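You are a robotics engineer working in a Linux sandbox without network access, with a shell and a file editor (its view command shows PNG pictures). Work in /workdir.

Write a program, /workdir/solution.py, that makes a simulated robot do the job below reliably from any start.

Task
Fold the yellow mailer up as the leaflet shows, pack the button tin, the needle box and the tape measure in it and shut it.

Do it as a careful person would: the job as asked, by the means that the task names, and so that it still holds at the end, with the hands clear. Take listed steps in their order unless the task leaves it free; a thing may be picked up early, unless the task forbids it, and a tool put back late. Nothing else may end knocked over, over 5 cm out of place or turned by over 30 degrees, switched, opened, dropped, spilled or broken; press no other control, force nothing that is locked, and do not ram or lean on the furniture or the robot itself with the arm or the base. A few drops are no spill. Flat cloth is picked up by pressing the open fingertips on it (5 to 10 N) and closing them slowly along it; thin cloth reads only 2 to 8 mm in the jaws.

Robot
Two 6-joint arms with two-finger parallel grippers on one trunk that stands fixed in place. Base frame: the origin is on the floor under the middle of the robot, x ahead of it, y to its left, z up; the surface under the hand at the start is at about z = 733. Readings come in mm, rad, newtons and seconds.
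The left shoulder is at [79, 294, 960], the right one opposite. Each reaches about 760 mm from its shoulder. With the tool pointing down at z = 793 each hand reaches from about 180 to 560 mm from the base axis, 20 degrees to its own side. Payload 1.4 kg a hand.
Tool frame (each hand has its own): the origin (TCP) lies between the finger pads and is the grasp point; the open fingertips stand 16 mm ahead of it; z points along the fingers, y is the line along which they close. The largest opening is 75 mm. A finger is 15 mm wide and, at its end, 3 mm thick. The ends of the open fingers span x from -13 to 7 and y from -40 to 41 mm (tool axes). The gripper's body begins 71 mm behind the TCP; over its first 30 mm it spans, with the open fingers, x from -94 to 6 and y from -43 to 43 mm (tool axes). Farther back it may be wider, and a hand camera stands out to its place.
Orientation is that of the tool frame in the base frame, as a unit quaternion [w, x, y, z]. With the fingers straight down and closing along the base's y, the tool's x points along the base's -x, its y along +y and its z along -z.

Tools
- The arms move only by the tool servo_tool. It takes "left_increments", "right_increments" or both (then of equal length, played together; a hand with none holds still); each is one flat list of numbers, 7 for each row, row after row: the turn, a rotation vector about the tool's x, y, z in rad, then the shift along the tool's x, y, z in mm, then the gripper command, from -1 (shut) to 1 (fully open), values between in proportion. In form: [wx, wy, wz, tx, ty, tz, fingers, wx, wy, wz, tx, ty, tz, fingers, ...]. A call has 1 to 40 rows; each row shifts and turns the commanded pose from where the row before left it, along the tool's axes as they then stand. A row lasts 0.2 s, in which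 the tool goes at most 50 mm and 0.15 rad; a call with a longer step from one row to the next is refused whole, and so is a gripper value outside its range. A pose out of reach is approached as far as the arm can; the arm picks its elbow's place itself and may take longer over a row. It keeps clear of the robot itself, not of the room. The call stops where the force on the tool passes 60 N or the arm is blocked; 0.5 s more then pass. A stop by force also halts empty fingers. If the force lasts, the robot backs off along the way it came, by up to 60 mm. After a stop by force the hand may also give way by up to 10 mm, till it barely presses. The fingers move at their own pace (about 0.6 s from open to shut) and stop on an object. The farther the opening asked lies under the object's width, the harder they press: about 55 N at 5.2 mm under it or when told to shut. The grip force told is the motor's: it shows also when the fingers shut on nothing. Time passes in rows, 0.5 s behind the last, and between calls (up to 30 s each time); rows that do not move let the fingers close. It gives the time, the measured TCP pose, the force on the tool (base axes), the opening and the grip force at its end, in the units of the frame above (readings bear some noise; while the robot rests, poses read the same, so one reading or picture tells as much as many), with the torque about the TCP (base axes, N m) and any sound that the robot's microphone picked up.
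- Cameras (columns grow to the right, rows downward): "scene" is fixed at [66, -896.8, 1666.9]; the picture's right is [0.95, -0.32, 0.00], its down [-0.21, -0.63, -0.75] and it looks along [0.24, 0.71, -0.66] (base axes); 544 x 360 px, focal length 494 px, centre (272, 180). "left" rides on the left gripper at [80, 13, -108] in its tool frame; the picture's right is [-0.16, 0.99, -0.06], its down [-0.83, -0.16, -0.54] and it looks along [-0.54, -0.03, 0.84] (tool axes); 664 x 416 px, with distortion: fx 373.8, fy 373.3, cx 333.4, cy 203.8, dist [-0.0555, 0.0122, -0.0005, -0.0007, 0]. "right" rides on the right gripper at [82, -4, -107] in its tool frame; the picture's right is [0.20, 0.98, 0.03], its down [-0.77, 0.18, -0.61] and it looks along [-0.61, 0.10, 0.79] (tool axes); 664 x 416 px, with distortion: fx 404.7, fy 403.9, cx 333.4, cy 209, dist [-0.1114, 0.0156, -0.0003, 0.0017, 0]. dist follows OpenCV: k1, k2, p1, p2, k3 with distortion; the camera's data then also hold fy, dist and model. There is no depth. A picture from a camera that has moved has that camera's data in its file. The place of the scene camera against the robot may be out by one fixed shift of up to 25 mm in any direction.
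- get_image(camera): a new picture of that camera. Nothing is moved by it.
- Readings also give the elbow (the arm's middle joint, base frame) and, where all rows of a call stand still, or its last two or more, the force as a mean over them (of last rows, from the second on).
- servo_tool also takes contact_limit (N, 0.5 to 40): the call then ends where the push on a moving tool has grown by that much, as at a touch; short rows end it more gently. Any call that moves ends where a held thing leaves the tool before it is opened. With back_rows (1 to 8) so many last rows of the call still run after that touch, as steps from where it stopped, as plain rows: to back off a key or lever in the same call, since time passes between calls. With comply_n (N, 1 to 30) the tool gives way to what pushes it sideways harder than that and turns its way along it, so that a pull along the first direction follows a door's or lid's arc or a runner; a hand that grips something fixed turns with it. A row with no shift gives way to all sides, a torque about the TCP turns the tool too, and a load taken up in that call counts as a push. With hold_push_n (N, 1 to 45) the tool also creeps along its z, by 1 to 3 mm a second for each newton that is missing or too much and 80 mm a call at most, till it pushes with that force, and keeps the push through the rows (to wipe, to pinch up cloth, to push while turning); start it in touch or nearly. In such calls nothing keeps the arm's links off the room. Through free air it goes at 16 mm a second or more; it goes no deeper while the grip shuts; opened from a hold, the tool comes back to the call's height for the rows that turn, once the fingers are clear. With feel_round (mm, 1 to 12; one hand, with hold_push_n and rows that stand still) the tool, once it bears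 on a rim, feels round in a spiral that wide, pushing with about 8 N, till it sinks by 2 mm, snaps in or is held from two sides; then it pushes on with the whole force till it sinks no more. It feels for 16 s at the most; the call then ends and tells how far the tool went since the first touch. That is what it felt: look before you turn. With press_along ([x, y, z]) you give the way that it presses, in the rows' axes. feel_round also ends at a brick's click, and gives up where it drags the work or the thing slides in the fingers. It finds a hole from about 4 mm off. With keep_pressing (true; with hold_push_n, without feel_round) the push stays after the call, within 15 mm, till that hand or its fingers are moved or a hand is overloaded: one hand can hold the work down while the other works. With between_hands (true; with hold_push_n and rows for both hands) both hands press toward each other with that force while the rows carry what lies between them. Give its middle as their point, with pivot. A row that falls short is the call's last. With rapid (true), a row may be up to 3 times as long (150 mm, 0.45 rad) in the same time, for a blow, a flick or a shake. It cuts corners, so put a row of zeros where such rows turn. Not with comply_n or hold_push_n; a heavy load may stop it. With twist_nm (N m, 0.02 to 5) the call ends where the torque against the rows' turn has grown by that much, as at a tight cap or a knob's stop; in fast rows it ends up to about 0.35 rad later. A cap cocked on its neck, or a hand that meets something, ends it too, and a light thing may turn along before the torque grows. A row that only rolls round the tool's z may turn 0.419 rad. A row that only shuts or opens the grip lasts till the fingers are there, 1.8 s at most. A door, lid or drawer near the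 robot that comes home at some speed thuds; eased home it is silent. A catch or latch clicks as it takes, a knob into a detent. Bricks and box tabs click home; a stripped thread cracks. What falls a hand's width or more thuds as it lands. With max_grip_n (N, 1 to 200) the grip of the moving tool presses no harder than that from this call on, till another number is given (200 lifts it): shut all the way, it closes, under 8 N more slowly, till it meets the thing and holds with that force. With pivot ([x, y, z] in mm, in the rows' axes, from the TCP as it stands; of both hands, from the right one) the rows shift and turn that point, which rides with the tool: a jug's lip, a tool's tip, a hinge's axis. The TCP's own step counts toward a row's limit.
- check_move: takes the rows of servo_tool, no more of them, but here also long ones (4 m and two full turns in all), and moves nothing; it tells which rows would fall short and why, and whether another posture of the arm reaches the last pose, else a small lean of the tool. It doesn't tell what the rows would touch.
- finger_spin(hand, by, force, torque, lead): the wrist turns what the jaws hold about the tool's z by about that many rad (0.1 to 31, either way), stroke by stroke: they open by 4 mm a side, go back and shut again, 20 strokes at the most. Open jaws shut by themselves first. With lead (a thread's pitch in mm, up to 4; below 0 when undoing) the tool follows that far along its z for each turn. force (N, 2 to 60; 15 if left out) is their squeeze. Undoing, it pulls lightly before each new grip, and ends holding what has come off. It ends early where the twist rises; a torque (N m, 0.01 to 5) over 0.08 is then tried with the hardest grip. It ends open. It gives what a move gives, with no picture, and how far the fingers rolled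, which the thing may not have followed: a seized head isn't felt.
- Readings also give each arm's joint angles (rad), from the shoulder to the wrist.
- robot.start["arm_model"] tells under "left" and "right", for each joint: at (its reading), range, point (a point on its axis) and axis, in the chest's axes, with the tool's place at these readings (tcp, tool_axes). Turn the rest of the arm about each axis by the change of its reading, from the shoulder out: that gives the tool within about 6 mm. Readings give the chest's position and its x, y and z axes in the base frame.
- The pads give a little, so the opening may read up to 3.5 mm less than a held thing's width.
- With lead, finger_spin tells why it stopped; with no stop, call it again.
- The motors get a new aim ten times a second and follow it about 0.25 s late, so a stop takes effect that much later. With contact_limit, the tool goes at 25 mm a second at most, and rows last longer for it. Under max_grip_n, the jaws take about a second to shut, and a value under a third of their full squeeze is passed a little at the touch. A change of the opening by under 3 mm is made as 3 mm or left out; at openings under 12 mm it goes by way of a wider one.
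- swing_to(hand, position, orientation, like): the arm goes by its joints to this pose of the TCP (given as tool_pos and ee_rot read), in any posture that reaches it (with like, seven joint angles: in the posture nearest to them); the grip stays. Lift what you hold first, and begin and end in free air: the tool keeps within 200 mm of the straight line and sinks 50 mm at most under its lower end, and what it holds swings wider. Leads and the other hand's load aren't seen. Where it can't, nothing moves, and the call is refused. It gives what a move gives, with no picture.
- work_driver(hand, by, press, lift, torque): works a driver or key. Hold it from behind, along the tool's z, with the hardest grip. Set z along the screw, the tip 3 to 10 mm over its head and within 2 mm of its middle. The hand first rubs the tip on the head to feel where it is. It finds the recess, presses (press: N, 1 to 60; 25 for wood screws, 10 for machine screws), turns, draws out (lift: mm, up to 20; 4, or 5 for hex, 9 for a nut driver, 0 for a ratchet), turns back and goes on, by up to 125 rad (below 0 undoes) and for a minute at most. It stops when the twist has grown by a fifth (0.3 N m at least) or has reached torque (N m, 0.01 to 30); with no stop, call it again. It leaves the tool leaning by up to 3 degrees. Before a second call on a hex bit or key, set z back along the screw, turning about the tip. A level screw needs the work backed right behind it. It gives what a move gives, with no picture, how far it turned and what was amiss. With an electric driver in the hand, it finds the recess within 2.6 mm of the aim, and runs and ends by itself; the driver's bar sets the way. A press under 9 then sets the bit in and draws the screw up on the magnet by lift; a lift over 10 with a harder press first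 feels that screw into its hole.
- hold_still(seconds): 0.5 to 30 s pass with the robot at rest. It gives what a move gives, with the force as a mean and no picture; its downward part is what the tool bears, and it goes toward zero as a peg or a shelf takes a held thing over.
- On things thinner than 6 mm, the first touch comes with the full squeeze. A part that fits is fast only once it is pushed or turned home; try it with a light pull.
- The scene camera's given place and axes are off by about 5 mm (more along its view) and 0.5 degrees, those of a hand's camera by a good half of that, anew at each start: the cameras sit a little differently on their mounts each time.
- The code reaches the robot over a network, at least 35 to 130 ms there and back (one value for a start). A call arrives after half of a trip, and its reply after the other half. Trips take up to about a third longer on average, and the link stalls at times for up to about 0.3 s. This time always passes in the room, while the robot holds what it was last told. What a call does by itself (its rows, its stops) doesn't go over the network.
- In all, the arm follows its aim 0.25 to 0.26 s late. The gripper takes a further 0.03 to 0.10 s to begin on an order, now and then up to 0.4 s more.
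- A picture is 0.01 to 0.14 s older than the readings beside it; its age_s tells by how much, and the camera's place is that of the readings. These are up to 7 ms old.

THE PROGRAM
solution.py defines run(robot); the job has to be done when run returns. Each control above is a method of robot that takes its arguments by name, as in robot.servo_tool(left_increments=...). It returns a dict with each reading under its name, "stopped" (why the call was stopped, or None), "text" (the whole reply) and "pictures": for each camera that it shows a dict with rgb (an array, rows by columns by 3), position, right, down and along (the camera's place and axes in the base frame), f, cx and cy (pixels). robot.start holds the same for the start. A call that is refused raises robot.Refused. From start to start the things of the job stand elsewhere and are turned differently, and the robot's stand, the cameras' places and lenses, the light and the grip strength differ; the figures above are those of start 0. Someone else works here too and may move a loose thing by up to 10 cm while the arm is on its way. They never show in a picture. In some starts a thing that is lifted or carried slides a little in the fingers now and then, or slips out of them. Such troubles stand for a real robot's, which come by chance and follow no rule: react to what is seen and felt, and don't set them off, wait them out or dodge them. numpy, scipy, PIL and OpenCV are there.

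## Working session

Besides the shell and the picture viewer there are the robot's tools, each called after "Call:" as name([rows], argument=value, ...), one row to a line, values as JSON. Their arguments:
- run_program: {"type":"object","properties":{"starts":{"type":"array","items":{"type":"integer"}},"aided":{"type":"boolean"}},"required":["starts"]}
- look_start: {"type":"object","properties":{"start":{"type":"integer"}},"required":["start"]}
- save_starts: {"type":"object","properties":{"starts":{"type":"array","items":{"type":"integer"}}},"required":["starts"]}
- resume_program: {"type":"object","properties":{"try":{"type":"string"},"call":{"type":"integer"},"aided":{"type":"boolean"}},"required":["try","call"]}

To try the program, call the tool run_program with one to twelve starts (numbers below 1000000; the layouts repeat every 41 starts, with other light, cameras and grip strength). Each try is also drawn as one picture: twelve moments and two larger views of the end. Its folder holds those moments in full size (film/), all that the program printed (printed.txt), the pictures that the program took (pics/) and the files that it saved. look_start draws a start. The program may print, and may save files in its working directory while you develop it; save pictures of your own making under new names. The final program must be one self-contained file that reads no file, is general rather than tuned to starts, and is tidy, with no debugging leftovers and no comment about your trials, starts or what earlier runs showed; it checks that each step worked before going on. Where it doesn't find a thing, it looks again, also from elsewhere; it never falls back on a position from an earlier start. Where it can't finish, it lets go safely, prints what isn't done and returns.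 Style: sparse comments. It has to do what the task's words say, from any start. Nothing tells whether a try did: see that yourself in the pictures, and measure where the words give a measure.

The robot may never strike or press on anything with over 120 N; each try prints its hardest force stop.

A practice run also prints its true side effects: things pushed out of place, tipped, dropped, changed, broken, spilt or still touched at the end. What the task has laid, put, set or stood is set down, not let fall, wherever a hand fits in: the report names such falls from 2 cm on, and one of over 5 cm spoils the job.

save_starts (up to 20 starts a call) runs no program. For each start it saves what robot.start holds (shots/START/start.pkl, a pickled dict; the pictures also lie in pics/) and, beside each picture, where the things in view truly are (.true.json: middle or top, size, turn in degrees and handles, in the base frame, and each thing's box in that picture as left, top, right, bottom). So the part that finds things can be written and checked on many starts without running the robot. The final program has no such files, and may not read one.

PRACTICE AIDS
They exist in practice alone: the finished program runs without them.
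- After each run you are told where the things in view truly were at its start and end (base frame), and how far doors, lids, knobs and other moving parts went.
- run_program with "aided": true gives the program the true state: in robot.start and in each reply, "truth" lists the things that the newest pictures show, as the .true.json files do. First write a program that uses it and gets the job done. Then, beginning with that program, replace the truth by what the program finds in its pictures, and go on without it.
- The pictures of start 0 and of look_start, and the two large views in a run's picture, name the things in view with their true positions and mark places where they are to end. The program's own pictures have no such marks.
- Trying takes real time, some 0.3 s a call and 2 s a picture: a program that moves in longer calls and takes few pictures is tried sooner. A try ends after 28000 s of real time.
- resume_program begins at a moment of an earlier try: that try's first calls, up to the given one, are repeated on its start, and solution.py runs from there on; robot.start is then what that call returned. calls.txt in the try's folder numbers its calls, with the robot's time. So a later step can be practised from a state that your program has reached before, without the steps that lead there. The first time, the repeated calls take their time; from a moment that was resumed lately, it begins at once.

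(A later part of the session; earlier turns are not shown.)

```bash
cd /workdir && cat src/setup.py src/job.py
```

```text
MIDDLE, CENTROID = vec(0, 62, 0), vec(0, 55, 0)
# Inside corners of the blank's outline: where a fingertip is set down, and where it is then aimed.
NOTCHES = {'front': ((170, -76, 0), (149, -60, 0)), 'back': ((170, 76, 0), (149, 60, 0)),
           'wing': ((132, 127, 0), (99, 116, 0)), 'tuck': ((104, 240, 0), (84, 222, 0))}
THUMB = (0, -130, 0), (0, -108, 0)
PAIRS = [('back', 'front'), ('front', 'back'), ('tuck', 'front'), ('front', 'tuck'), ('wing', 'front'), ('front', 'wing'),
         ('wing', 'wing')]


def middle_of(box):
    return origin(box) + rz(box['yaw']) @ MIDDLE


def placed_at(box, middle, yaw):
    x, y, _ = middle - rz(yaw) @ MIDDLE
    return {**box, 'x': x, 'y': y, 'yaw': yaw}


def partway(a, b, t):
    return placed_at(a, (1 - t) * middle_of(a) + t * middle_of(b), a['yaw'] + t * wrap(b['yaw'] - a['yaw']))


def pushed(box, notch, way):
    """Where the flat blank gets to while a fingertip that pushes it this way goes 20 mm."""
    spin = np.cross(notch - CENTROID, way) / 120 ** 2
    step = 20 / np.linalg.norm(way + np.cross(spin, notch - CENTROID))
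    return placed_at(box, middle_of(box) + step * rz(box['yaw']) @ way, box['yaw'] + np.degrees(step * spin[2]))


def swept(a, b):
    return np.concatenate([carry(frames(partway(a, b, t)), OWNER[::2], EDGE[::2]) for t in np.linspace(0, 1, 30)])


def hover(pose):
    """Where a hand's camera sees well what it would take at this pose."""
    return pose.moved(70 * UP + 65 * unit(pose.R[:, 0] * (1, 1, 0)))


class Setup(Bench):
    """Finds everything, clears the work place and slides the mailer about."""

    def survey(self):
        for _ in range(3):
            views = self.tour(OVERVIEW + STUDY[::2])
            score, blank = find_blank(views[:2 * len(OVERVIEW)], self.box)
            blank = score > 0.5 and self.sight.study(views, blank)
            if blank:
                self.box = blank
                found = find_things([self.sight.placed(view) for view in views], blank['z'])
                self.things = {name: thing for name, (score, thing) in found.items() if score > 0.45}
                self.table = Table(views, blank, self.things.values())
                if len(self.things) == len(THINGS):
                    return
        raise Trouble('not found: ' + (', '.join(set(THINGS) - set(self.things)) if self.table else 'the mailer'))

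    def study(self):
        for _ in range(2):
            blank = self.sight.study(self.tour(STUDY[::-1]), self.box)
            if blank:
                self.box = blank
                return
            self.find_mailer()
        raise Trouble('the pictures of the blank disagree')

    def berth(self, x):
        """The mailer squared up before the robot, as far ahead up to x as there is room for it."""
        for x in np.arange(x, 300, -5.0):
            goal = {**self.box, 'x': x, 'y': 0.0, 'yaw': -90.0}
            edges = carry(frames(goal), OWNER, EDGE)
            if self.table.room(edges[edges[:, 2] < goal['z'] + 80]) > 24:
                break
        return goal

    def route(self, goal):
        """Places by which the mailer gets to a goal without touching anything fixed."""
        for x in np.arange(goal['x'] + 62, 330, -5.0):
            if self.table.room(vec(x, 0, 0)) > 265:
                break
        stops = [self.box, *(placed_at(goal, vec(x, 0, 0), box['yaw']) for box in (self.box, goal)), goal]
        return stops[next((k for k in (3, 2) if self.passable(stops[k])), 1):]

    def passable(self, goal):
        return self.table.room(swept(self.box, goal)) >= min(18, self.table.room(swept(self.box, self.box)) - 4)

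    def track(self, s, points, swings=(0, 60, -70)):
        """Poses that slide the shut fingertips along the table through these points, as far as the arm can."""
        path = []
        for p, step in zip(points, np.diff(points, axis=0, prepend=points[:1])):
            way, home = step / max(np.linalg.norm(step), 1e-3), homeward(s, p)
            leans = [(home + 180, tilt) for tilt in range(0, 57, 7)] + [(180, 15), (180, 30)]
            poses = (Pose(p + tilt / 10 * UP, stance(home + s * swings[0], toward, tilt), 0, 2.2 * (way - UP))
                     for toward, tilt in leans)
            pose = next((pose for pose in poses if self.rig.reaches(HAND[s], pose, pose.moved(40 * UP))), None)
            # Friction wedges a fingertip against the table where it is pushed ahead of its arm.
            if not pose or self.table.depth(p) < 8 or UP @ self.rig.give(HAND[s], pose) @ (UP - 1.45 * way) < 0:
                return max(path, self.track(s, points, swings[1:]) if swings[1:] else [], key=len)
            path.append(pose)
        return path

    def push(self, paths):
        self.go({s: [*self.rig.detour(HAND[s], path[0].moved(40 * UP)), path[0].moved(9 * UP)]
                 for s, path in paths.items()})
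        self.go({s: path[0].moved(push=-3 * UP) for s, path in paths.items()}, 30, rest=1)
        paths = {s: [pose.moved((self.at(s).p - path[0].p) * UP, push=pose.push) for pose in path]
                 for s, path in paths.items()}
        self.go(paths, 60, rest=1)
        self.go({s: path[-1].moved(push=0.3 * path[-1].push) for s, path in paths.items()}, rest=1)
        self.go({s: [self.at(s).moved(gap=0), self.at(s).moved(40 * UP, 0)] for s in paths})

    def steer(self, goal):
        """Takes the flat blank toward a goal between two fingertips in opposite notches, as far as they can."""
        stages, best = [self.box] + [partway(self.box, goal, t) for t in np.linspace(0, 1, 13)], [(), ()]
        for pair in PAIRS:
            for k in (1, -1):
                points = {s: np.array([origin(box) + rz(box['yaw']) @ (vec(k * s, 1, 1) * NOTCHES[notch][i > 0])
                                       for i, box in enumerate(stages)]) for s, notch in zip(HAND, pair)}
                dx, dy, _ = (points[-1] - points[1]).T
                apart = np.cumprod(dy + 0.4 * np.maximum(abs(dx) - 270, 0) > 185).sum()
                if apart > len(best):
                    best = max(best, list(zip(*(self.track(s, points[s][:apart]) for s in HAND))), key=len)
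        if len(best) > 3:
            self.push(dict(zip(HAND, zip(*best))))
            self.box = stages[len(best) - 1]
        return len(best) > 3

    def shove(self):
        """Brings the flat blank nearer to the work place with one fingertip in a notch."""
        def astray(box):
            return np.linalg.norm(middle_of(box) - (WORK + 30, 0, box['z'])) + 2 * abs(wrap(box['yaw'] + 90))

        options = []
        for entry, notch in (np.array(ends) * (k, 1, 1) for ends in (*NOTCHES.values(), THUMB) for k in (1, -1)):
            for way in (unit(CENTROID - notch), *(rz(a) @ unit(notch - entry) for a in (-38, 38))):
                stages = [self.box]
                while len(stages) < 6 and astray(pushed(stages[-1], notch, way)) < astray(stages[-1]) - 4:
                    stages.append(pushed(stages[-1], notch, way))
                points = [origin(box) + rz(box['yaw']) @ p for box, p in zip(stages[:1] + stages, [entry] + 6 * [notch])]
                for s in HAND if len(stages) > 1 else ():
                    path = self.track(s, points) if s * points[0][1] < 150 else []
                    goal = stages[max(len(path) - 2, 0)]
                    if len(path) > 2 and self.passable(goal) and self.table.depth(middle_of(goal)) > 100:
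                        options.append((astray(goal) + s * points[0][1] / 20, s, path, goal))
        if not options:
            raise Trouble('the mailer is out of reach')
        _, s, path, goal = min(options, key=lambda option: option[0])
        self.withdraw(-s)
        self.push({s: path})
        self.box = goal

    def square_up(self):
        for n in range(12):
            goal = self.berth(WORK - 8)
            stops = self.route(goal)
            self.clear(np.concatenate([swept(a, b) for a, b in zip([self.box] + stops, stops)]))
            self.find_mailer()
            if np.linalg.norm(origin(goal) - origin(self.box)) < 9 + n and abs(wrap(self.box['yaw'] + 90)) < 3 + n / 2:
                self.box['yaw'] = wrap(self.box['yaw'] + 90) - 90
                return
            if not self.steer(self.route(goal)[0]):
                self.shove()
        raise Trouble('the mailer will not slide into place')

    def in_the_way(self, p, sweep):
        return (abs(p[1]) < 365 - 0.8 * max(0, p[0] - 520)
                or np.linalg.norm(sweep[:, :2] - p[:2], axis=1).min() < 65)

    def clear(self, sweep):
        for _ in range(8):
            names = [name for name, thing in self.things.items() if self.in_the_way(thing.p, sweep)]
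            if not names:
                return
            self.put_aside(max(names, key=lambda name: abs(self.things[name].p[1])), sweep)
        raise Trouble('the work place cannot be cleared')

    def grasp_at(self, thing, bearing, tilt, lean=0):
        gap = min(75, 2 * thing.half[1] + 26)
        R = rz(bearing) @ rx(lean) @ stance(0, 180, tilt)
        return Pose(thing.p + (6 + gap / 2 * abs(R[2, 1])) * UP, R, gap)

    def grasps(self, thing, tilts, leans=(0, 12, -12, 22, -22)):
        """The ways to take a thing, best first: side, tilt and pose."""
        others = np.concatenate([t.outline() for t in self.things.values() if t.name != thing.name]
                                + [[t.p] for t in self.things.values() if t.name != thing.name])
        options = []
        for s in HAND:
            home = homeward(s, thing.p)
            for bearing in home + np.arange(-105, 106, 15) if thing.round else (thing.yaw, thing.yaw + 180):
                for rank, tilt in enumerate(tilts):
                    for lean in leans:
                        pose = self.grasp_at(thing, bearing, tilt, lean)
                        near = abs((others - thing.p) @ rz(bearing))[:, :2] - (24, pose.gap / 2 + 12)
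                        cost = (abs(wrap(bearing - home)) / 90 + rank + abs(lean) / 3 + s * thing.p[1] / 30
                                + max(0, 8 - near.max(1).min()))
                        options.append((cost, s, tilt, pose))
        for _, s, tilt, pose in sorted(options, key=lambda option: option[0]):
            if self.rig.reaches(HAND[s], pose, hover(pose)) and all(map(self.spares_mailer, (pose, hover(pose)))):
                yield s, tilt, pose

    def sighted(self, thing, views, z=None):
        masks = [~tones(view, self.box['z']).bare & (view.card == 0) for view in views]
        if z is None:
            near = (np.linalg.norm((GRID - thing.p)[..., :2], axis=2) < 130) & (self.table.distance > 10)
            score, seen = find_things(views, self.box['z'], near)[thing.name]
            guess = seen if score > 0.45 else thing
        else:
            guess = Thing(thing.name, vec(*thing.p[:2], z), thing.yaw)
        seen, share = fit_thing(views, masks, guess)
        return seen if share > 0.85 else None

    def seek(self, name):
        for stops in (OVERVIEW, OVERVIEW[::-1]):
            score, self.things[name] = find_things(self.tour(stops), self.box['z'], self.table.distance > 10)[name]
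            if score > 0.45:
                return self.park(*HAND)
        raise Trouble('the %s is not to be found' % name)

    def pick(self, name, plan):
        """Takes a thing in the way that plan chooses for it as it is last seen; gives that choice."""
        for n in range(7):
            if n == 4:
                self.seek(name)
            thing = self.things[name]
            choice = plan(thing)
            if not choice:
                return None
            s, pose = choice[:2]
            self.withdraw(-s)
            self.lift(s)
            self.go({s: self.rig.detour(HAND[s], hover(pose))}, 180)
            seen = self.sighted(thing, self.views(s))
            if not seen:
                self.seek(name)
                continue
            self.things[name], twist = seen, 0 if seen.round else wrap(2 * (seen.yaw - thing.yaw)) / 2
            if np.linalg.norm(seen.p - thing.p) > 10 or abs(twist) > 8:
                continue
            pose = Pose(pose.p + seen.p - thing.p, rz(twist) @ pose.R, pose.gap)
            self.go({s: [pose.moved(36 * UP), pose.moved(6 * UP)]}, 70)
            self.go({s: pose.moved(-4 * UP, push=-5 * UP)}, 30, rest=2)
            # The touch tells the table's height here, and with it a close picture places the thing exactly.
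            rise = self.at(s).p[2] + 4 - pose.p[2]
            close = rise < 13 and self.sighted(seen, self.views(s), seen.p[2] + rise)
            if close and np.linalg.norm((close.p - seen.p)[:2]) < 18:
                self.go({s: pose.moved(close.p - seen.p)}, 40, rest=1)
                self.rig.settle(HAND[s], within=1.5)
                if abs(self.grip(s, force=SQUEEZE[name]) / (2 * seen.half[1]) - 0.97) < 0.2:
                    return choice
            self.loosen(s, pose.gap)
            self.lift(s)
        raise Trouble('the %s cannot be picked up' % name)

    def deliver(self, s, name, way, landing):
        """Carries a thing low over the table, then along a way, and sets it down; tells whether it stayed held."""
        self.rig.carried = {HAND[s]: self.at(s).gap}
        try:
            self.go({s: self.aim(s).moved(36 * UP)}, 70)
            level = [pose.moved((way[0].p - pose.p) * UP) for pose in self.rig.detour(HAND[s], way[0])]
            self.go({s: level + way[1:]}, 100)
            self.rig.settle(HAND[s], within=1.5)
            self.go({s: [pose.moved(push=-2 * UP) for pose in landing]}, 30, rest=1)
            return True
        except Trouble as why:
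            print('%s: %s' % (name, why))
            self.rig.wait(1)
            if self.rig.holds():
                self.go({s: self.aim(s).moved((landing[0].p - self.aim(s).p) * UP)}, 40, rest=1)
                self.loosen(s, self.at(s).gap + 10)
            return False
        finally:
            self.rig.carried, self.things[name].p = {}, vec(*self.at(s).p[:2], self.box['z'])

    def put_aside(self, name, sweep):
        """Sets a thing down beside the work place, turned so that it is easy to take again."""
        spots = [vec(x, y * s, self.box['z']) for x in range(260, 560, 20) for y in range(385, 560, 20) for s in HAND]
        spots = [p for p in spots if self.table.depth(p) > 70 and self.table.room(p) > 90
                 and np.linalg.norm(sweep[:, :2] - p[:2], axis=1).min() > 80
                 and all(np.linalg.norm(t.p - p) > 100 for t in self.things.values() if t.name != name)]

        def plan(thing):
            for s, tilt, pose in self.grasps(thing, (20, 30, 10, 40, 0, -10)):
                for p in sorted(spots, key=lambda p: np.linalg.norm(p - thing.p) + 2 * abs(p[0] - 400))[:60]:
                    down = self.grasp_at(Thing(name, p), homeward(s, p), tilt).moved(gap=0)
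                    if self.rig.reaches(HAND[s], down):
                        return s, pose, down, Thing(name, p, homeward(s, p))

        choice = self.pick(name, plan)
        if not choice:
            raise Trouble('the %s is out of reach' % name)
        s, pose, down, self.things[name] = choice
        self.deliver(s, name, [down.moved(36 * UP), down.moved(8 * UP)], [down])
        self.loosen(s, pose.gap)
        self.go({s: [self.aim(s).moved(36 * UP), hover(self.aim(s))]})
        seen = self.sighted(self.things[name], self.views(s))
        if seen:
            self.things[name] = seen
        else:
            self.seek(name)


class Job(Lid):
    def steps(self):
        return [('finding everything', self.survey), ('squaring the blank up', self.square_up),
                ('measuring the blank', self.study),
                *((HAND[s] + ' back ear', self.crease_back_ear, s) for s in HAND), ('back wall', self.raise_back, -1),
                ('creasing the front wall', self.start_front, -1), ('front wall', self.raise_front, 1),
                *((HAND[s] + ' front ear', self.sweep_front_ear, s) for s in HAND),
                *((HAND[s] + ' side wall', self.fold_side, s) for s in HAND),
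                *(('packing the ' + name, self.pack, name) for name in LAYOUT),
                *((HAND[s] + ' lid wing', self.fold_wing, s) for s in HAND),
                ('tuck flap', self.crease_tuck, 1), ('shutting the lid', self.shut, 1)]

    def release(self):
        """Takes the load off both hands, then opens and withdraws each as far as it will go."""
        def relax(s):
            self.go({s: self.at(s).moved(gap=self.aim(s).gap)}, rest=1)

        def back_off(s):
            self.let_go(s, self.at(s).gap + 16 if self.aim(s).gap == 0 and self.at(s).gap > 0.8 else 0)

        for action in (relax, back_off, self.park, self.park):
            for s in HAND:
                with suppress(Exception):
                    action(s)

    def perform(self, step, *args):
        for _ in range(3):
            try:
                step(*args)
                return True
            except Exception as why:
                print('trouble:', why)
                self.release()
        return False


def run(robot):
    job = Job(robot)
    steps = job.steps()
    for i, (_, *step) in enumerate(steps):
        if not job.perform(*step):
            return print('not done:', ', '.join(name for name, *_ in steps[i:]))
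    print('the mailer is folded, packed and shut')
```

```bash
cd /workdir && cat src/table.py src/bench.py src/pack.py
```

```text
THINGS = {'needle box': (40, 17, 20), 'button tin': (26, 26, 23.5), 'tape measure': (25, 25, 19.5)}
Tones = namedtuple('Tones', 'bare red white green')


class Thing:
    def __init__(self, name, p, yaw=0.0):
        self.name, self.p, self.yaw, self.scale = name, p, yaw, 1.0
        self.half, self.height = vec(*THINGS[name][:2], 0), THINGS[name][2]
        self.round = self.half[0] == self.half[1]

    def outline(self, margin=0.0):
        corners = [rz(a)[0] for a in range(0, 360, 20)] if self.round else [(1, 1, 0), (-1, 1, 0), (-1, -1, 0), (1, -1, 0)]
        return (np.array(corners) * (self.scale * self.half + margin)) @ rz(self.yaw).T + self.p

    def distance(self, points):
        flat = abs((points - self.p) @ rz(self.yaw))[..., :2]
        return np.linalg.norm(flat, axis=-1) - self.half[0] if self.round else (flat - self.half[:2]).max(-1)


def tones(view, z):
    """Sorts the pixels by how their colour differs from the table's."""
    uv, seen = view.project(GRID[80:155:2, ::2] + z * UP)
    col, row = uv[seen].astype(int).T
    level = np.log(cv2.GaussianBlur(view.smooth, (0, 0), 1) + 12)
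    table = level[row, col][(view.free[row, col] > 0) & (view.card[row, col] == 0)]
    r, g, b = cv2.split(level - np.median(table if len(table) > 30 else level[view.votes.repeat(2, 0).repeat(2, 1) < 0], 0))
    warm, light = r - g, (r + g + b) / 3
    white = (light > 0.3) & (g - b < 0.42) & (warm < 0.5) & (r - b > 0.15)
    red = (warm > 0.5 + 0.4 * np.maximum(g - b, 0)) & (level[..., 0] - level[..., 1] > 0.4)
    bare = (r - b < 0.17) & (abs(g - b) < 0.17) & (abs(light + 0.15) < 0.65)
    return Tones(bare, red, white, (g - b > 0.22) & (warm < 0.08))


def blur(layer, kernel):
    return cv2.filter2D(layer, -1, (kernel / kernel.sum()).astype('f4'), borderType=cv2.BORDER_CONSTANT)


def stamp(thing, margin):
    corners = np.round(((thing.outline(margin) - thing.p)[:, 1::-1] / 4 + 16) * 16).astype('i4')
    return cv2.fillPoly(np.zeros((33, 33)), [corners], 1, shift=4)


def plan_view(views, layers, z):
    """Lays layers of several pictures out on the grid; near pictures count most."""
    weights = [from_above(v, v.free, z) * (300 / np.linalg.norm(GRID + z * UP - v.p, axis=2)) ** 6 for v in views]
    return [sum(from_above(v, layer, z) * w for v, layer, w in zip(views, same, weights)) / (sum(weights) + 1e-4)
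            for same in zip(*layers)]


def find_things(views, z, where=True):
    """For each thing, how well the likeliest of the given cells fits it, and the thing there."""
    bare, red, white, green, card, seen = plan_view(views, [(*tones(v, z), v.card, v.free) for v in views], z + 20)
    on_table = blur(bare + card - 0.55 * seen, np.ones((33, 33))) > 0
    near = where & on_table & (np.hypot(GRID[..., 0] - 60, abs(GRID[..., 1]) - 300) < 740)
    found = {}
    for name in THINGS:
        for yaw in range(0, 180, 12 if name == 'needle box' else 180):
            thing = Thing(name, np.zeros(3), yaw)
            body, ring = stamp(thing, -3), stamp(thing, 16) - stamp(thing, 7)
            if name == 'button tin':
                score = np.minimum(blur(red + white, body), 2 * blur(red, body)) - 1.5 * blur(red, ring)
            elif name == 'tape measure':
                score = (np.minimum(blur(red + white - 2 * green, body), 1.4 * blur(white, body)) - 1.5 * blur(white, ring)
                         + np.minimum(blur(red, stamp(thing, -15)) - 0.25, 0))
            else:
                score = (1.2 * blur(white + green - 2 * red, body) - blur(white + green / 2, ring)
                         + 5 * (np.minimum(blur(green, stamp(thing, 3)), 0.08) + np.minimum(blur(white, body), 0.1) - 0.18))
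            cell = np.unravel_index(np.where(near, score, -9).argmax(), score.shape)
            if name not in found or score[cell] > found[name][0]:
                found[name] = score[cell], Thing(name, GRID[cell] + z * UP, yaw)
    return found


def fit_thing(views, masks, thing):
    """Lays the thing's outline on what the masks mark; gives it, and the share of it that is marked."""
    def shaped(d):
        other = copy.copy(thing)
        other.p, other.yaw = thing.p + (*d[:2], 0), thing.yaw + 2 * d[2]
        other.scale = np.clip(1 + d[3] / 60, 0.88, 1.12)
        return other

    def marks(d):
        foot, out = shaped(d).outline(), []
        for view, mask in zip(views, masks):
            uv, seen = view.project(np.r_[foot, foot + thing.height * UP])
            if seen.any():
                hull = cv2.convexHull(np.round(uv * 16).astype('i4'))
                inside = cv2.fillPoly(np.zeros(mask.shape, 'u1'), [hull], 1, shift=4) > 0
                out.append(mask[inside & (view.free > 0)])
        return np.concatenate(out + [[0]])

    best = climb(lambda d: (marks(d) - 0.6).sum(), np.zeros(4), (5, 2, 0.7))
    return shaped(best), marks(best).mean()


class Table:
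    """The front edge of the table, and how far each place lies from what stands on it besides the job's things."""

    def __init__(self, views, blank, things):
        layers = [(tones(v, blank['z']).bare, v.card, v.free) for v in views]
        bare, card, seen = plan_view(views, layers, blank['z'])
        own = cv2.dilate(footprint(blank), np.ones((7, 7)))
        for thing in things:
            own |= np.linalg.norm((GRID - thing.p)[..., :2], axis=2) < thing.half[0] + 25
        votes = np.where(own, 0.02, 2 * bare - seen - 0.05)[:110, 75:275]
        x, y = GRID[:110, 75:275, 0], GRID[:110, 75:275, 1]
        self.front, self.skew = max(((a, b) for a in range(120, 400, 4) for b in np.arange(-0.3, 0.3, 0.015)),
                                    key=lambda line: votes[x > line[0] + line[1] * y].sum())
        taken = (bare < 0.4 * seen) & (own == 0) & (self.depth(GRID) > 60)
        taken = cv2.morphologyEx(taken.astype('u1'), cv2.MORPH_OPEN, np.ones((5, 5)))
        self.distance = 4 * cv2.distanceTransform(1 - taken, cv2.DIST_L2, 5)

    def depth(self, p):
        return p[..., 0] - self.front - self.skew * p[..., 1]

    def room(self, points):
        cells = np.clip(np.round((points - GRID[0, 0])[..., :2] / 4).astype(int), 0, np.array(GRID.shape[:2]) - 1)
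        return self.distance[cells[..., 0], cells[..., 1]].min()


HAND = {1: 'right', -1: 'left'}
WORK = 405
SQUEEZE = {'needle box': 4.5, 'button tin': 7.5, 'tape measure': 7.5}
OVERVIEW = [((140, -90, 170), (-90, 0, 0), 75), ((260, -40, 300), (-160, 40, 20), 0), ((410, -60, 290), (-180, 130, 20), 0),
            ((420, -190, 290), (-50, 20, 20), 0), ((350, -110, 300), (10, 60, 30), 0), ((230, -20, 300), (0, 100, 10), 75)]
OVER_TRAY = [((170, -88, 150), (-90, 180, 15), 75)]
BESIDE_LID = [((190, -58, 195), (-30, 150, 29), 75), ((190, -58, 122), (-30, 150, 42), 75)]
STUDY = [((120, -50, 120), (0, 100, 38), 75), ((110, -40, 190), (-20, 130, 35), 0), ((120, 40, 200), (-10, 180, 35), 75),
         ((80, 40, 120), (0, 175, 25), 0), ((140, 20, 110), (-45, 0, 0), 75), ((200, 0, 110), (-60, 160, 30), 0),
         ((70, 60, 100), (-90, 180, 35), 75), ((150, 60, 100), (-90, 180, 10), 0), ((115, -40, 110), (-90, 90, 27), 75),
         ((130, 20, 170), (-110, 75, 30), 0), ((110, -60, 120), (-135, 0, 0), 75), ((130, -20, 130), (-90, 90, 15), 0)]


def wrap(deg):
    return (deg + 180) % 360 - 180


def cs(deg):
    return np.cos(np.radians(deg)), np.sin(np.radians(deg))


def homeward(s, p):
    """The bearing from a place to this side's shoulder."""
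    return np.degrees(np.arctan2(-300 * s - p[1], 60 - p[0]))


class Bench:
    """The mailer and the hands about it. A side is 1 for the right hand and -1 for the left. Poses are given for
    the right hand, in the mailer's frame (x to its right, y toward its lid), and mirrored for the left."""

    def __init__(self, robot):
        self.rig = Rig(robot)
        self.sight = Sight(self.rig)
        self.box = dict(x=WORK, y=0, z=730, yaw=-90, **dict.fromkeys(CREASES, 0.0))
        self.table, self.things, self.posts = None, {}, OVER_TRAY

    def way(self, s, *v):
        return rz(self.box['yaw']) @ (vec(s, 1, 1) * v)

    def pose(self, s, p, axes, gap=0, pad=(0, 0, 0), push=(0, 0, 0)):
        """With pad, p is the place of the fingertip that lies on that side."""
        R = stance(*axes) if isinstance(axes, tuple) else axes
        R = rz(self.box['yaw']) @ (vec(s, 1, 1)[:, None] * R * vec(1, s, 1))
        shift = R[:, 1] * np.sign(R[:, 1] @ self.way(s, *pad)) * gap / 2
        return Pose(origin(self.box) + self.way(s, *p) - shift, R, gap, self.way(s, *push))

    def fixed(self, s, p, axes, gap):
        """A pose about the middle of the work place, wherever the mailer lies."""
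        pose, R = self.pose(s, p, axes, gap), rz(-90 - self.box['yaw'])
        return Pose(vec(WORK, 0, self.box['z']) + R @ (pose.p - origin(self.box)), R @ pose.R, gap)

    def swung(self, pose, pivot, R, push=(0, 0, 0)):
        M = rz(self.box['yaw'])
        pivot, R = origin(self.box) + M @ pivot, M @ R @ M.T
        return Pose(pivot + R @ (pose.p - pivot), R @ pose.R, pose.gap, M @ push)

    def aim(self, s):
        return self.rig.aim[HAND[s]]

    def at(self, s):
        return self.rig.at(HAND[s])

    def go(self, ways, speed=120.0, rest=0, **options):
        self.rig.go({HAND[s]: way for s, way in ways.items()}, speed, rest, **options)

    def grip(self, s, gap=0, force=200):
        for _ in range(4):
            before = self.at(s).gap
            self.rig.play({HAND[s]: [self.aim(s).moved(gap=gap)] * 4}, max_grip_n=force)
            if force > 50 or abs(self.at(s).gap - before) < 0.5:
                break
        return self.at(s).gap

    def loosen(self, s, gap):
        self.grip(s, gap, min(SQUEEZE.values()))
        self.grip(s, gap)

    def lift(self, s, z=100):
        aim = self.aim(s)
        if aim.push.any() or aim.p[2] < self.box['z'] + z - 1:
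            tops = [aim.moved(rz(homeward(s, aim.p)) @ vec(back, 0, max(0, self.box['z'] + z - aim.p[2])))
                    for back in range(0, 70, 10)]
            self.go({s: [aim.moved(), next((top for top in tops if self.rig.reaches(HAND[s], top)), tops[0])]})

    def let_go(self, s, gap=30):
        self.go({s: self.at(s).moved(gap=self.aim(s).gap)}, rest=2)
        free = self.aim(s).moved(gap=max(gap, self.aim(s).gap))
        self.go({s: [free, free, free.moved(-50 * free.R[:, 2])]}, max_grip_n=200)

    def park(self, *sides, post=0):
        for s in sides:
            self.lift(s)
        shift = np.clip(origin(self.box) - (WORK, 0, 0), (-70, -30, 0), (50, 30, 0))
        self.go({s: self.rig.detour(HAND[s], self.fixed(s, *self.posts[post]).moved(shift)) for s in sides}, 180)
        for s in sides:
            if HAND[s] in self.rig.adrift:
                self.rig.resync(HAND[s])

    def withdraw(self, s):
        self.lift(s)
        self.go({s: self.rig.detour(HAND[s], self.fixed(s, (370, -90, 150), (-90, 0, 0), 75))}, 180)

    def views(self, *sides):
        self.rig.wait(0.5)
        return [self.sight.view(HAND[s]) for s in sides]

    def tour(self, stops):
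        views = []
        for s in HAND:
            self.lift(s)
        for stop in stops:
            self.go({s: self.rig.detour(HAND[s], self.fixed(s, *stop)) for s in HAND}, 200)
            views += self.views(*HAND)
        return views

    def match(self, views, state, ranges, slack):
        loose = {k: 1.0 if state[k] == 0 else 3.0 for k in CREASES}
        place = dict(x=slack, y=slack, yaw=slack / 2)
        state = search(views, state, ranges)
        rough = refine(views, state, {**place, **dict.fromkeys(ranges, 6.0)}, radii=(14, 10, 7, 5)).state
        return refine(views, search(views, rough, ranges), {**place, **loose, **dict.fromkeys(ranges, 6.0)},
                      radii=(7, 5, 3, 2.5))

    def look(self, sides, ranges={}, earlier=[]):
        """Updates the mailer's place, and the named creases within their ranges, from these hands' cameras."""
        views = earlier + self.views(*sides)
        fit = self.match(views, self.box, ranges, 4.0)
        for state in (self.box, fit.state) if fit.share < 0.72 else ():
            def moved(d):
                return {**state, **{k: self.box[k] + x for k, x in zip(PLACE, d * (1, 1, 0.6))}}
            shift = climb(lambda d: likeness(views, moved(d), 0), np.zeros(3), (16, 6, 2))
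            fit = max(fit, self.match(views, moved(shift), ranges, 6.0), key=lambda f: f.met * f.share)
        if fit.share < 0.45 or fit.met < 25:
            raise Trouble('the mailer is not as expected')
        self.box.update({k: fit.state[k] for k in (*PLACE, *ranges)})
        return fit

    def find_mailer(self, ranges={}):
        def look_round():
            views = []
            for post in range(1, len(self.posts)):
                self.park(*HAND, post=post)
                views += self.views(*HAND)
            self.park(*HAND)
            return self.look(HAND, ranges, views)

        try:
            return look_round()
        except Trouble:
            views = self.tour(OVERVIEW)
            self.box.update(find_blank(views, self.box)[1])
            self.box.update({k: v for k, v in self.match(views, self.box, ranges, 10).state.items() if k in PLACE})
            return look_round()

    def spares_mailer(self, pose):
        x, y, z = ((carry(frames(self.box), OWNER, EDGE) - pose.p) @ pose.R).T
        hand = (x < 10) & (x > np.maximum(z - 10, -100)) & (abs(y) < pose.gap / 2 + 6 - z / 3) & (abs(z + 100) < 100)
        return not (hand | (abs(np.c_[x - 55, y, z + 137]) < (55, 22, 22)).all(1)).any()


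# Where each thing is set down in the tray, and how far it is then slid toward the middle.
LAYOUT = {'button tin': (50, 19, 0), 'needle box': (-8, 2, 0), 'tape measure': (-57, 19, 10)}


class Pack(Sides):
    end = 1

    def stowing(self, thing):
        """How to take a thing so that the hand fits into the tray with it."""
        if self.inside(thing):
            return None
        x, y, slide = LAYOUT[thing.name]
        for s, tilt, pose in self.grasps(thing, (20, 30, 10) if thing.round else (30, 38, 20), (0, 12, -12)):
            if thing.name == next(iter(LAYOUT)):
                self.end = s
            # The hand leans away from the upright lid, which would catch the wrist.
            axes, z = (rx(18) @ stance(0, 180, 20), 17) if thing.round else (stance(-90, 90, max(tilt, 30)), 9)
            k = s * self.end
            way = [self.pose(s, p, axes) for p in ((230, -15, 48), (165, -15, 48), (140, -12, 90), (k * x, y - 18, 90),
                                                   (k * x, y - 7, 45), (k * x, y, z), (k * (x + slide), y, z))]
            if self.rig.reaches(HAND[s], *way):
                return s, pose, way

    def inside(self, thing):
        return (abs((thing.p - origin(self.box)) @ rz(self.box['yaw']))[:2] < (85, 55)).all()

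    def in_tray(self, name, views):
        """Colours are dull in the tray's shade, so this looks for the thing's shape in what is not card."""
        masks = [(view.card == 0) & (view.smooth.max(2) > 30) for view in views]
        seen, share = fit_thing(views, masks, Thing(name, self.things[name].p + 3 * UP, self.box['yaw'] + 90))
        return share > 0.7 and self.inside(seen)

    def pack(self, name):
        for _ in range(5):
            views = self.centre_tray().views
            if np.linalg.norm(self.things[name].p - origin(self.box)) < 200:
                self.go({1: self.pose(1, (45, -18, 100), (0, 180, 5), 75)})
                if self.in_tray(name, views + self.views(1)):
                    return
                self.park(1)
            choice = self.pick(name, self.stowing)
            if choice:
                s, _, way = choice
                if self.deliver(s, name, way[:-2], way[-2:]):
                    self.loosen(s, self.at(s).gap + 7)
                    self.go({s: [pose.moved(gap=self.aim(s).gap) for pose in way[4:2:-1]]}, 70)
            elif not self.inside(self.things[name]):
                self.put_aside(name, swept(self.box, self.box))
        raise Trouble('the %s is not in the mailer' % name)
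```

```bash
cd /workdir && cat src/rig.py src/dev2.py; cat lg.sh
```

```text
TIP = vec(0, 0, 16)


class Trouble(Exception):
    pass


class Pose:
    """Where a hand's fingertips (midway between them) are, its axes, its opening and the force it exerts."""

    def __init__(self, p, R, gap=0.0, push=(0, 0, 0)):
        self.p, self.R, self.gap, self.push = np.array(p, float), R, float(gap), np.array(push, float)

    def moved(self, d=(0, 0, 0), gap=None, push=(0, 0, 0)):
        return Pose(self.p + d, self.R, self.gap if gap is None else gap, push)

    def toward(self, other, t):
        return Pose(self.p + t * (other.p - self.p), self.R @ turn(t * turn_of(self.R.T @ other.R)),
                    self.gap + t * (other.gap - self.gap), self.push + t * (other.push - self.push))


def stance(camera, toward=0.0, tilt=0.0):
    """Tool axes: upright with the camera at this bearing, then tilted to point toward a bearing."""
    return rz(toward) @ ry(-tilt) @ rz(camera + 180 - toward) @ DOWN


class Rig:
    """Moves both hands through true poses."""

    def __init__(self, robot):
        self.robot, self.last = robot, robot.start
        self.arm = {h: Arm(h) for h in HANDS}
        self.sent, self.aim, self.q, self.lead = {h: self.read(h) for h in HANDS}, {}, {}, {}
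        self.clicks, self.carried, self.adrift, self.chest = 0, {}, set(), 166
        for h in HANDS:
            self.adopt(h, self.last[h + '_opening'])

    def read(self, h):
        return np.array(self.last[h + '_tool_pos']), from_quat(self.last[h + '_ee_rot'])

    def angles(self, h):
        """The joint angles, with the flex under load that the motors don't see."""
        q = solve_arm(h, *self.read(h))[0]
        return q - FLEX * (solve_arm(h, *self.sent[h])[0] - self.lead[h] - q)

    def at(self, h):
        p, R = self.arm[h].true(self.angles(h))
        return Pose(p + R @ TIP, R, self.last[h + '_opening'])

    def holds(self):
        return all(self.last[h + '_opening'] > 0.75 * width for h, width in self.carried.items())

    def adopt(self, h, gap):
        self.lead[h] = np.zeros(6)
        self.q[h], self.aim[h] = self.angles(h), self.at(h).moved(gap=gap)

    def rebase(self, h):
        p, R = self.arm[h].true(self.q[h])
        self.aim[h] = Pose(p + R @ TIP, R, self.aim[h].gap)

    def joints(self, h, pose):
        return self.arm[h].joints(pose.p - pose.R @ TIP, pose.R)

    def reaches(self, h, *poses):
        """Whether the arm takes these poses with room to spare, clear of the robot's chest."""
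        for pose in poses:
            q, room = self.joints(h, pose)
            if room < 0.1:
                return False
            solids = self.arm[h].solids(q, pose.gap)
            corners = np.concatenate([*solids[:2], solids[2] + (16, 0, 0), solids[3], *solids[-2:]])
            if ((corners[:, 0] < self.chest) & (corners[:, 2] < 915)).any():
                return False
        return True

    def command(self, h, pose):
        q, room = self.joints(h, pose)
        if room < 0.005:
            raise Trouble('the %s hand cannot reach %s' % (h, pose.p.round()))
        # The command leads each joint by its friction.
        lead = self.lead[h]
        self.lead[h] = np.clip(lead + 3 * (q - self.q[h]), np.minimum(lead, -DRAG), np.maximum(lead, DRAG))
        self.lead[h] += (np.clip(self.lead[h], -DRAG, DRAG) - self.lead[h]) * np.minimum(1, 10 * abs(q - self.q[h]))
        P, A, p, R = chain(h, q)
        wind = np.cross(A, p + R @ TIP - P) @ pose.push / STIFFNESS
        self.aim[h], self.q[h] = pose, q
        return Pose(*chain(h, q + self.lead[h] + wind)[2:], pose.gap)

    def row(self, h, pose):
        p0, R0 = self.sent[h]
        self.sent[h] = pose.p, pose.R
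        return [*turn_of(R0.T @ pose.R), *(R0.T @ (pose.p - p0)), np.clip(pose.gap / 37.5 - 1, -1, 1)]

    def paced(self, orders):
        """The same orders, with steps put in where they lie more than a row apart."""
        steps = {h: [Pose(*self.sent[h])] for h in orders}
        for poses in zip(*orders.values()):
            legs = {h: (steps[h][-1], pose) for h, pose in zip(orders, poses)}
            n = int(max(max(np.linalg.norm(b.p - a.p) / 48, np.linalg.norm(turn_of(a.R.T @ b.R)) / 0.145)
                        for a, b in legs.values())) + 1
            for h, (a, b) in legs.items():
                steps[h] += [a.toward(b, (k + 1) / n).moved(gap=b.gap) for k in range(n)]
        return {h: poses[1:] for h, poses in steps.items()}

    def send(self, orders, options):
        """Plays the first of these orders; gives those that are left."""
        orders, sent, done = self.paced(orders), dict(self.sent), 40
        idle = {h: self.read(h) for h in HANDS if h not in orders}
        rows = {h + '_increments': [float(x) for pose in poses[:done] for x in self.row(h, pose)]
                for h, poses in orders.items()}
        try:
            self.hear(self.robot.servo_tool(**rows, **options))
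        except self.robot.Refused as why:
            self.sent = sent
            raise Trouble(str(why))
        stopped, short = self.last['stopped'], re.search(r'(left|right) hand out of reach.*?row\D*(\d+)', self.last['text'])
        if short and not stopped:
            for h, poses in orders.items():
                before, last = [Pose(*sent[h]), *poses][int(short[2]) - 1:][:2]
                end = before.toward(last, 0.5 if h == short[1] else 1)
                self.sent[h] = end.p, end.R
            self.adrift |= set(orders)
            self.chest += 10 * ("robot's body" in self.last['text'] and np.linalg.norm(self.aim[short[1]].push) < 8)
            raise Trouble('the %s hand fell short' % short[1])
        if stopped:
            self.sent, self.adrift = {h: idle.get(h, self.read(h)) for h in HANDS}, set(HANDS)
            if not self.holds() or 'left the tool' not in stopped:
                raise Trouble('a move was cut short: %s' % stopped)
            # A stop also takes the push off the hand that holds the work.
            done = int(stopped.split('row')[1].split()[0])
            count = max(map(len, orders.values()))
            orders = {h: orders.get(h, [Pose(*sent[h], self.aim[h].gap)] * count) for h in HANDS}
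            orders = {h: poses + poses[-1:] for h, poses in orders.items()}
        return {h: poses[done:] for h, poses in orders.items()}

    def play(self, paths, **options):
        gaps = {h: self.aim[h].gap for h in HANDS}
        try:
            orders = {h: [self.command(h, pose) for pose in path] for h, path in paths.items()}
            while all(orders.values()):
                orders = self.send(orders, options)
        except Trouble:
            for h in self.adrift.union(paths):
                self.adopt(h, gaps[h] and self.last[h + '_opening'])
            raise

    def resync(self, h):
        """After a stop the command is known only roughly. It lies midway between the rests reached from two sides."""
        self.adrift.discard(h)
        q, rests = solve_arm(h, *self.sent[h])[0], []
        for swing in (0.025, -0.025):
            self.send({h: [Pose(*chain(h, q + k * swing)[2:], self.aim[h].gap) for k in (1, 1, 0.5, 0, 0)]}, {})
            rests.append(solve_arm(h, *self.read(h))[0])
        self.sent[h], self.lead[h] = chain(h, np.mean(rests, axis=0))[2:], DRAG.copy()

    def hear(self, reply):
        self.last = reply
        self.clicks += reply['text'].count('click')

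    def picture(self, h):
        reply = self.robot.get_image(camera=h)
        self.clicks += reply['text'].count('click')
        return reply['pictures'][h]

    def wait(self, seconds):
        self.hear(self.robot.hold_still(seconds=seconds))

    def go(self, ways, speed=120.0, rest=0, **options):
        """Takes each named hand through its poses, in step with the other."""
        ways = {h: [w] if isinstance(w, Pose) else list(w) for h, w in ways.items()}
        paths = {h: [self.aim[h]] for h in ways}
        for i in range(max(map(len, ways.values()))):
            legs = {h: (paths[h][-1], w[min(i, len(w) - 1)]) for h, w in ways.items()}
            n = max(max(np.linalg.norm(b.p - a.p) / (0.2 * speed), np.linalg.norm(turn_of(a.R.T @ b.R)) / 0.125,
                        abs(b.gap - a.gap) / 25, np.linalg.norm(b.push - a.push) / 4, 1) for a, b in legs.values())
            n = int(np.ceil(n - 1e-6))
            for h, (a, b) in legs.items():
                paths[h] += [a.toward(b, (k + 1) / n) for k in range(n)]
        self.play({h: p[1:] + p[-1:] * rest for h, p in paths.items()}, **options)

    def detour(self, h, goal):
        """Poses on the way along which the joints turn evenly to a goal."""
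        end = self.joints(h, goal)[0]
        tools = map(self.arm[h].true, np.linspace(self.q[h], end, 2 + int(5 * abs(end - self.q[h]).max()))[1:-1])
        return [Pose(p + R @ TIP, R, goal.gap) for p, R in tools] + [goal]

    def settle(self, *hands, within=0.8):
        """Trims the commands of hands in free air till they stand where they should."""
        for _ in range(4):
            off = [h for h in hands if np.linalg.norm(self.at(h).p - self.aim[h].p) > within]
            if not off:
                return
            for h in off:
                self.lead[h] = np.clip(self.lead[h] + self.q[h] - self.angles(h), -3 * DRAG, 3 * DRAG)
            self.play({h: [self.aim[h]] for h in off})

    def give(self, h, pose):
        """The matrix that tells how far (mm) the fingertips yield to a force."""
        P, A, p, R = chain(h, self.joints(h, pose)[0])
        levers = np.cross(A, p + R @ TIP - P)
        return levers.T / STIFFNESS @ levers

    def bear(self, h, steps, force=0.0, most=12.0, speed=70.0):
        """Follows (pose, way) steps against a resistance, pushing along each way as hard as it takes."""
        for i, (pose, way) in enumerate(steps + steps[-1:] * 4):
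            self.go({h: pose.moved(push=pose.push + force * way)}, speed)
            lag = (pose.p - self.at(h).p) @ way
            if i >= len(steps) - 1 and (abs(lag) < 1.2 or force >= most):
                break
            force = np.clip(force + lag / (way @ self.give(h, pose) @ way), 0, most)
        return force

    def follow(self, ways, most=11.0):
        """Keeps the fingertips to these poses, whichever way a light load pushes them."""
        push, count = {h: self.aim[h].push for h in ways}, max(map(len, ways.values()))
        for i in range(count + 4):
            self.go({h: way[min(i, len(way) - 1)].moved(push=push[h]) for h, way in ways.items()}, 40)
            lags = {h: self.aim[h].p - self.at(h).p for h in ways}
            if i >= count - 1 and max(map(np.linalg.norm, lags.values())) < 2:
                break
            for h, lag in lags.items():
                push[h] = push[h] + np.linalg.solve(self.give(h, self.aim[h]) + 0.5 * np.eye(3), lag)
                push[h] *= most / max(most, np.linalg.norm(push[h]))


import pickle,os,sys,io,traceback,time
np.set_printoptions(precision=1,suppress=True,linewidth=200)
NAME={k:'yellow mailer '+{'front':'front wall','back':'back wall','tuck':'tuck flap'}.get(k,k.replace('outer','outer wall').replace('inner','inner wall').replace('top','wall top').replace('wing','lid wing')) for k in CREASES}
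SHORT=lambda k:''.join({'left':'L','right':'R','front':'f','back':'b','ear':'E','outer':'o','inner':'i','top':'t','wing':'W'}.get(w,w) for w in k.split())
I=lambda v:'('+','.join('%d'%round(x) for x in v)+')'
JOB=[]
LOG=open('log.txt','w',1)
def log(*a): print(*a,file=LOG)
class Spy:
    def __init__(s,robot): s.r=robot;s.n=0;s.left=LIMIT;s.start=robot.start;s.Refused=robot.Refused;s.T={};s.told={};s.off=None;s.t=0
    def __getattr__(s,k):
        def f(**kw):
            s.left-=1;assert s.left!=0,'LIMIT'
            s.n+=1;r=getattr(s.r,k)(**kw);s.t=r.get('t',s.t)
            if k=='get_image' and 'heard' in r['text']: log('  ! heard in picture',s.n,r['text'].count('click'))
            if k=='get_image': s.T.update({t['name']:dict(t,n=s.n) for t in r.get('truth') or []})
            else:
                notes=[l for l in r['text'].split('\n') if l and 'stops so far' not in l and not l.startswith(('left_','right_','left joints','right joints','chest','t:','truth'))]
                if notes: log('  !',s.n,str(notes)[:250])
            return r
        return f
def dump(o,f):
    class P(pickle.Pickler):
        def persistent_id(s,x): return 'robot' if isinstance(x,Spy) else x.__name__ if isinstance(x,type) and globals().get(x.__name__) is x else None
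    with open(f,'wb') as h: P(h).dump(o)
def undump(f,spy):
    class U(pickle.Unpickler):
        def persistent_load(s,x): return spy if x=='robot' else globals()[x]
    return U(open(f,'rb')).load()
def tell(j,tag,est=()):
    spy=j.rig.robot;T=spy.T;m=T.get('yellow mailer');o=[]
    for k in CREASES:
        a=T.get(NAME[k],{}).get('now')
        if k in est: o.append('%s=%s~%.0f'%(SHORT(k),'' if a is None or T[NAME[k]].get('n',0)<spy.n-2 else '%.0f'%a,j.box[k]));spy.told[k]=a or 0
        elif a is not None and abs(a-spy.told.get(k,0))>1.9: o.append('%s=%.0f'%(SHORT(k),a));spy.told[k]=a
    for h in HANDS:
        P=[T.get(NAME[h+k],{}) for k in ROLL]
        if all(p.get('n',0)>=spy.n-3 for p in P[1:]) and P[1]['now']+P[2]['now']>150 and tag[0]==' ':
            a=np.radians(np.cumsum([P[0]['now'] if P[0].get('n',0)>=spy.n-3 else 90,P[1]['now'],P[2]['now']]));o.append('%s[%.1f %.1f %.1f]tab%.1f'%(h[0],np.degrees(a[0]),P[1]['now'],P[2]['now'],98.3+np.cos(a)@(55,6.8,56)))
    b=vec(*(j.box[k] for k in PLACE));tag[0]==' ' or o.append('box'+I(b))
    if m:
        e=b-(*m['centre'][:2],m['yaw']);e[2]=wrap(e[2])
        if tag in('survey','study'): spy.off=e
        o.append('err'+I(e-(0 if spy.off is None else spy.off))+(' tilt%d'%m['tilt'] if m['tilt'] else ''))
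    for s,h in HAND.items():
        e=(j.at(s).p-j.aim(s).p)@rz(j.box['yaw'])
        if np.linalg.norm(e)>7 or j.aim(s).push.any(): o.append('%s e%s P%s g%.0f'%(h[0],I(e),I(j.aim(s).push@rz(j.box['yaw'])),j.at(s).gap)+(' F'+I(j.rig.last[h+'_force']@rz(j.box['yaw'])) if j.aim(s).push[2]<-22 else ''))
    log('%4d %4ds %s:'%(spy.n,spy.t,tag),*o)
def peek(j,tag,*cams):
    if j.rig.robot.T:
        for c in cams or('scene',): j.rig.robot.get_image(camera=c)
        tell(j,tag)
look0,go0,sighted0,bear0=Bench.look,Bench.go,Setup.sighted,Rig.bear
def look(j,sides,ranges={},earlier=[],**k):
    tag=sys._getframe(1).f_code.co_name;before=dict(j.box);views0=j.views;got=list(earlier)
    j.views=lambda *s:got.extend(views0(*s)) or got[-len(s):]
    try: fit=look0(j,sides,ranges,earlier,**k);tag+=' %d %.2f'%(fit.met,fit.share);return fit
    except Trouble: tag+=' FAILED';raise
    finally:
        del j.views;tell(j,tag,ranges)
        dump(dict(before=before,after=dict(j.box),ranges=ranges,T=j.rig.robot.T,off=j.rig.robot.off,tints=j.sight.tints,views=[dict(n=v.n,hand=v.hand,p=v.p,R=v.R,f=v.f,c=v.c,dist=v.dist,free=np.packbits(v.free>0)) for v in got]),'look%04d.pkl'%j.rig.robot.n)
def go(j,*a,**k):
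    f=sys._getframe(1)
    if '+'+f.f_code.co_name in TRACE:
        ways={s:[w] if isinstance(w,Pose) else list(w) for s,w in a[0].items()}
        for i in range(max(map(len,ways.values()))):
            go0(j,{s:w[min(i,len(w)-1)] for s,w in ways.items()},*a[1:],**k);peek(j,'  %s+%d.%d'%(f.f_code.co_name,f.f_lineno-f.f_code.co_firstlineno,i),*CAMS)
        return
    go0(j,*a,**k)
    if f.f_code.co_name in TRACE: peek(j,'  %s+%d'%(f.f_code.co_name,f.f_lineno-f.f_code.co_firstlineno),*CAMS)
grip0=Bench.grip
def grip(j,*a,**k):
    r=grip0(j,*a,**k)
    if '+'+sys._getframe(1).f_code.co_name in TRACE: peek(j,'  grip %.1f'%r,*CAMS)
    return r
Bench.grip=grip
def sighted(j,thing,*a):
    r=sighted0(j,thing,*a);t=j.rig.robot.T.get(thing.name);log('%4d  '%j.rig.robot.n,thing.name,I(thing.p),'seen',r and I([*r.p,r.yaw]),t and 'true'+I([*(t['centre']+j.rig.robot.off*(1,1,0)),t['yaw'],t['tilt']]))
    v=a[0][0];im=v.rgb[:,:,::-1].copy();U=lambda X:np.round(v.project(np.array(X))[0]).astype('i4');o=(r or thing).outline();P=j.rig.at(v.hand)
    for z in(0,thing.height): cv2.polylines(im,[U(o+z*UP)],True,(0,255,0) if r else (0,0,255))
    for y in(-.5,.5): cv2.polylines(im,[U([P.p+P.R@(x,y*P.gap,z) for x,z in((6,-30),(6,0),(-6,0),(-31,-30))])],False,(0,255,255))
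    cv2.imwrite('s%04d.png'%j.rig.robot.n,im);return r
def bear(g,*a,**k):
    r=bear0(g,*a,**k);log('      bear %.1f'%r);return r
Bench.look,Bench.go,Setup.sighted,Rig.bear=look,go,sighted,bear
view0=Sight.view
def view(t,h):
    v=view0(t,h);v.n=t.rig.robot.n;return v
Sight.view=view
play0=Rig.go
def rgo(g,ways,*a,**k):
    play0(g,ways,*a,**k)
    if '+'+sys._getframe(1).f_code.co_name in TRACE: peek(JOB[0],'    '+sys._getframe(1).f_code.co_name,*CAMS)
    if sys._getframe(1).f_code.co_name in TRACE:
        x=''
        if g.robot.T and sys._getframe(1).f_code.co_name=='follow':
            g.nf=getattr(g,'nf',0)+1
            if g.nf%2: return
            h=list(ways)[0];g.robot.get_image(camera='scene');b=JOB[0].box;A=[g.robot.T[NAME[k]]['now'] for k in('lid','tuck')];p,R=spot('tuck',vec(0,228.7,0),*A);m=g.robot.T['yellow mailer']
            x='L%.0f T%.0f r'%tuple(A)+I((((g.at(h).p-g.at(h).R[:,1]*np.sign(g.at(h).R[0,1])*g.at(h).gap/2-origin(b))@rz(b['yaw'])-p)@R)[1:])+I([*m['centre'][:2],m['yaw'],m['tilt']])
        log('   ',g.robot.n,*['e'+I((g.at(h).p-g.aim[h].p)@rz(-90))+'P'+I(g.aim[h].push@rz(-90)) for h in ways],x)
Rig.go=rgo
print0=print
def print(*a,**k): print0(*a,**k) if 'file' in k else print0('  >>',*a,file=LOG)
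def run(robot):
    spy=Spy(robot);start=os.getcwd().split('start')[-1].split('_')[0];done=0;t0=time.time()
    key=lambda r:np.r_[r['left_tool_pos'],r['right_tool_pos'],r['t']]
    if robot.start['t']>0:
        f=min(('/workdir/ck2/'+k for k in os.listdir('/workdir/ck2') if k.split('_')[0]==start),key=lambda k:abs(np.array(k[:-4].split('_')[1:],float)-key(robot.start)).sum())
        j,done,d=undump(f,spy);spy.__dict__.update(d);j.rig.__dict__.setdefault('adrift',set());j.rig.__dict__.setdefault('chest',166);j.posts=BESIDE_LID if done>15 else OVER_TRAY;log('resumed',f,key(robot.start))
    else: j=Job(spy)
    JOB.append(j)
    try:
        for i,(_,step,*args) in enumerate(j.steps()):
            if i<done: continue
            name=step.__name__;assert j.perform(step,*args)
            spy.T and spy.get_image(camera='scene');j.rig.wait(.5);tell(j,name);log('CK',i,name,*args,'call',spy.n);os.makedirs('/workdir/ck2',exist_ok=True)
            dump((j,i+1,{k:spy.__dict__[k] for k in('n','T','told','off')}),'/workdir/ck2/%s_%s.pkl'%(start,'_'.join('%.1f'%x for x in key(j.rig.last))))
            if i==STOP or done-i-1==STOP: break
    except (Exception,SystemExit) as e: log('LIMIT' if str(e)=='LIMIT' else 'FAILED' if isinstance(e,AssertionError) else traceback.format_exc()[-700:]);peek(j,'end','left','right','scene')
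    log('real %ds'%(time.time()-t0))
sync0=Rig.resync
def resync(g,h):
    a=g.sent[h];sync0(g,h);log('      resync',h,I(g.sent[h][0]-a[0]),I(np.degrees(turn_of(a[1].T@g.sent[h][1]))))
Rig.resync=resync
perform0=Job.perform
def perform(j,step,*a):
    def loud(*a):
        try: step(*a)
        except Trouble: raise
        except Exception as e:
            if str(e)=='LIMIT': raise SystemExit('LIMIT')
            log(traceback.format_exc()[-500:]);raise
    return perform0(j,loud,*a)
Job.perform=perform
# lg.sh [start glob] [grep pattern] : logs of the newest run
n=$(ls runs | tail -1 | cut -c1-3); for d in runs/${n}_start${1:-*}; do echo "== $d"; grep -E "${2:-.}" $d/log.txt | cut -c1-230; done
```

```bash
cd /workdir && cut -c1-220 runs/116_start25/log.txt | head -80; ls runs/116_start25 | head -40
```

```text
  50   57s survey: box(382,-142,-215) err(0,0,0)
CK 0 survey call 50
  54   button tin (336,-460,728) seen (335,-461,728,13) true(329,-460,739,168,0)
  58   button tin (335,-461,728) seen (335,-459,727,27) true(329,-460,739,168,0)
  77   button tin (397,-463,728) seen (399,-464,728,-1) true(393,-466,739,-173,0)
  82   tape measure (392,148,728) seen (389,150,728,-5) true(398,148,735,77,0)
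  86   tape measure (389,150,728) seen (388,150,726,-9) true(398,148,735,77,0)
 104   tape measure (397,385,728) seen (401,384,728,6) true(407,385,735,116,0)
 109   needle box (616,88,728) seen (645,82,728,73) true(646,77,736,-107,0)
  >> trouble: the needle box is out of reach
  >> trouble: the needle box is out of reach
  >> trouble: the needle box is out of reach
FAILED
 142  172s end: box(382,-142,-215) err(0,0,0)
real 161s
calls.txt
film
film.png
log.txt
pics
printed.txt
s0054.png
s0058.png
s0077.png
s0082.png
s0086.png
s0104.png
s0109.png
solution.py
```

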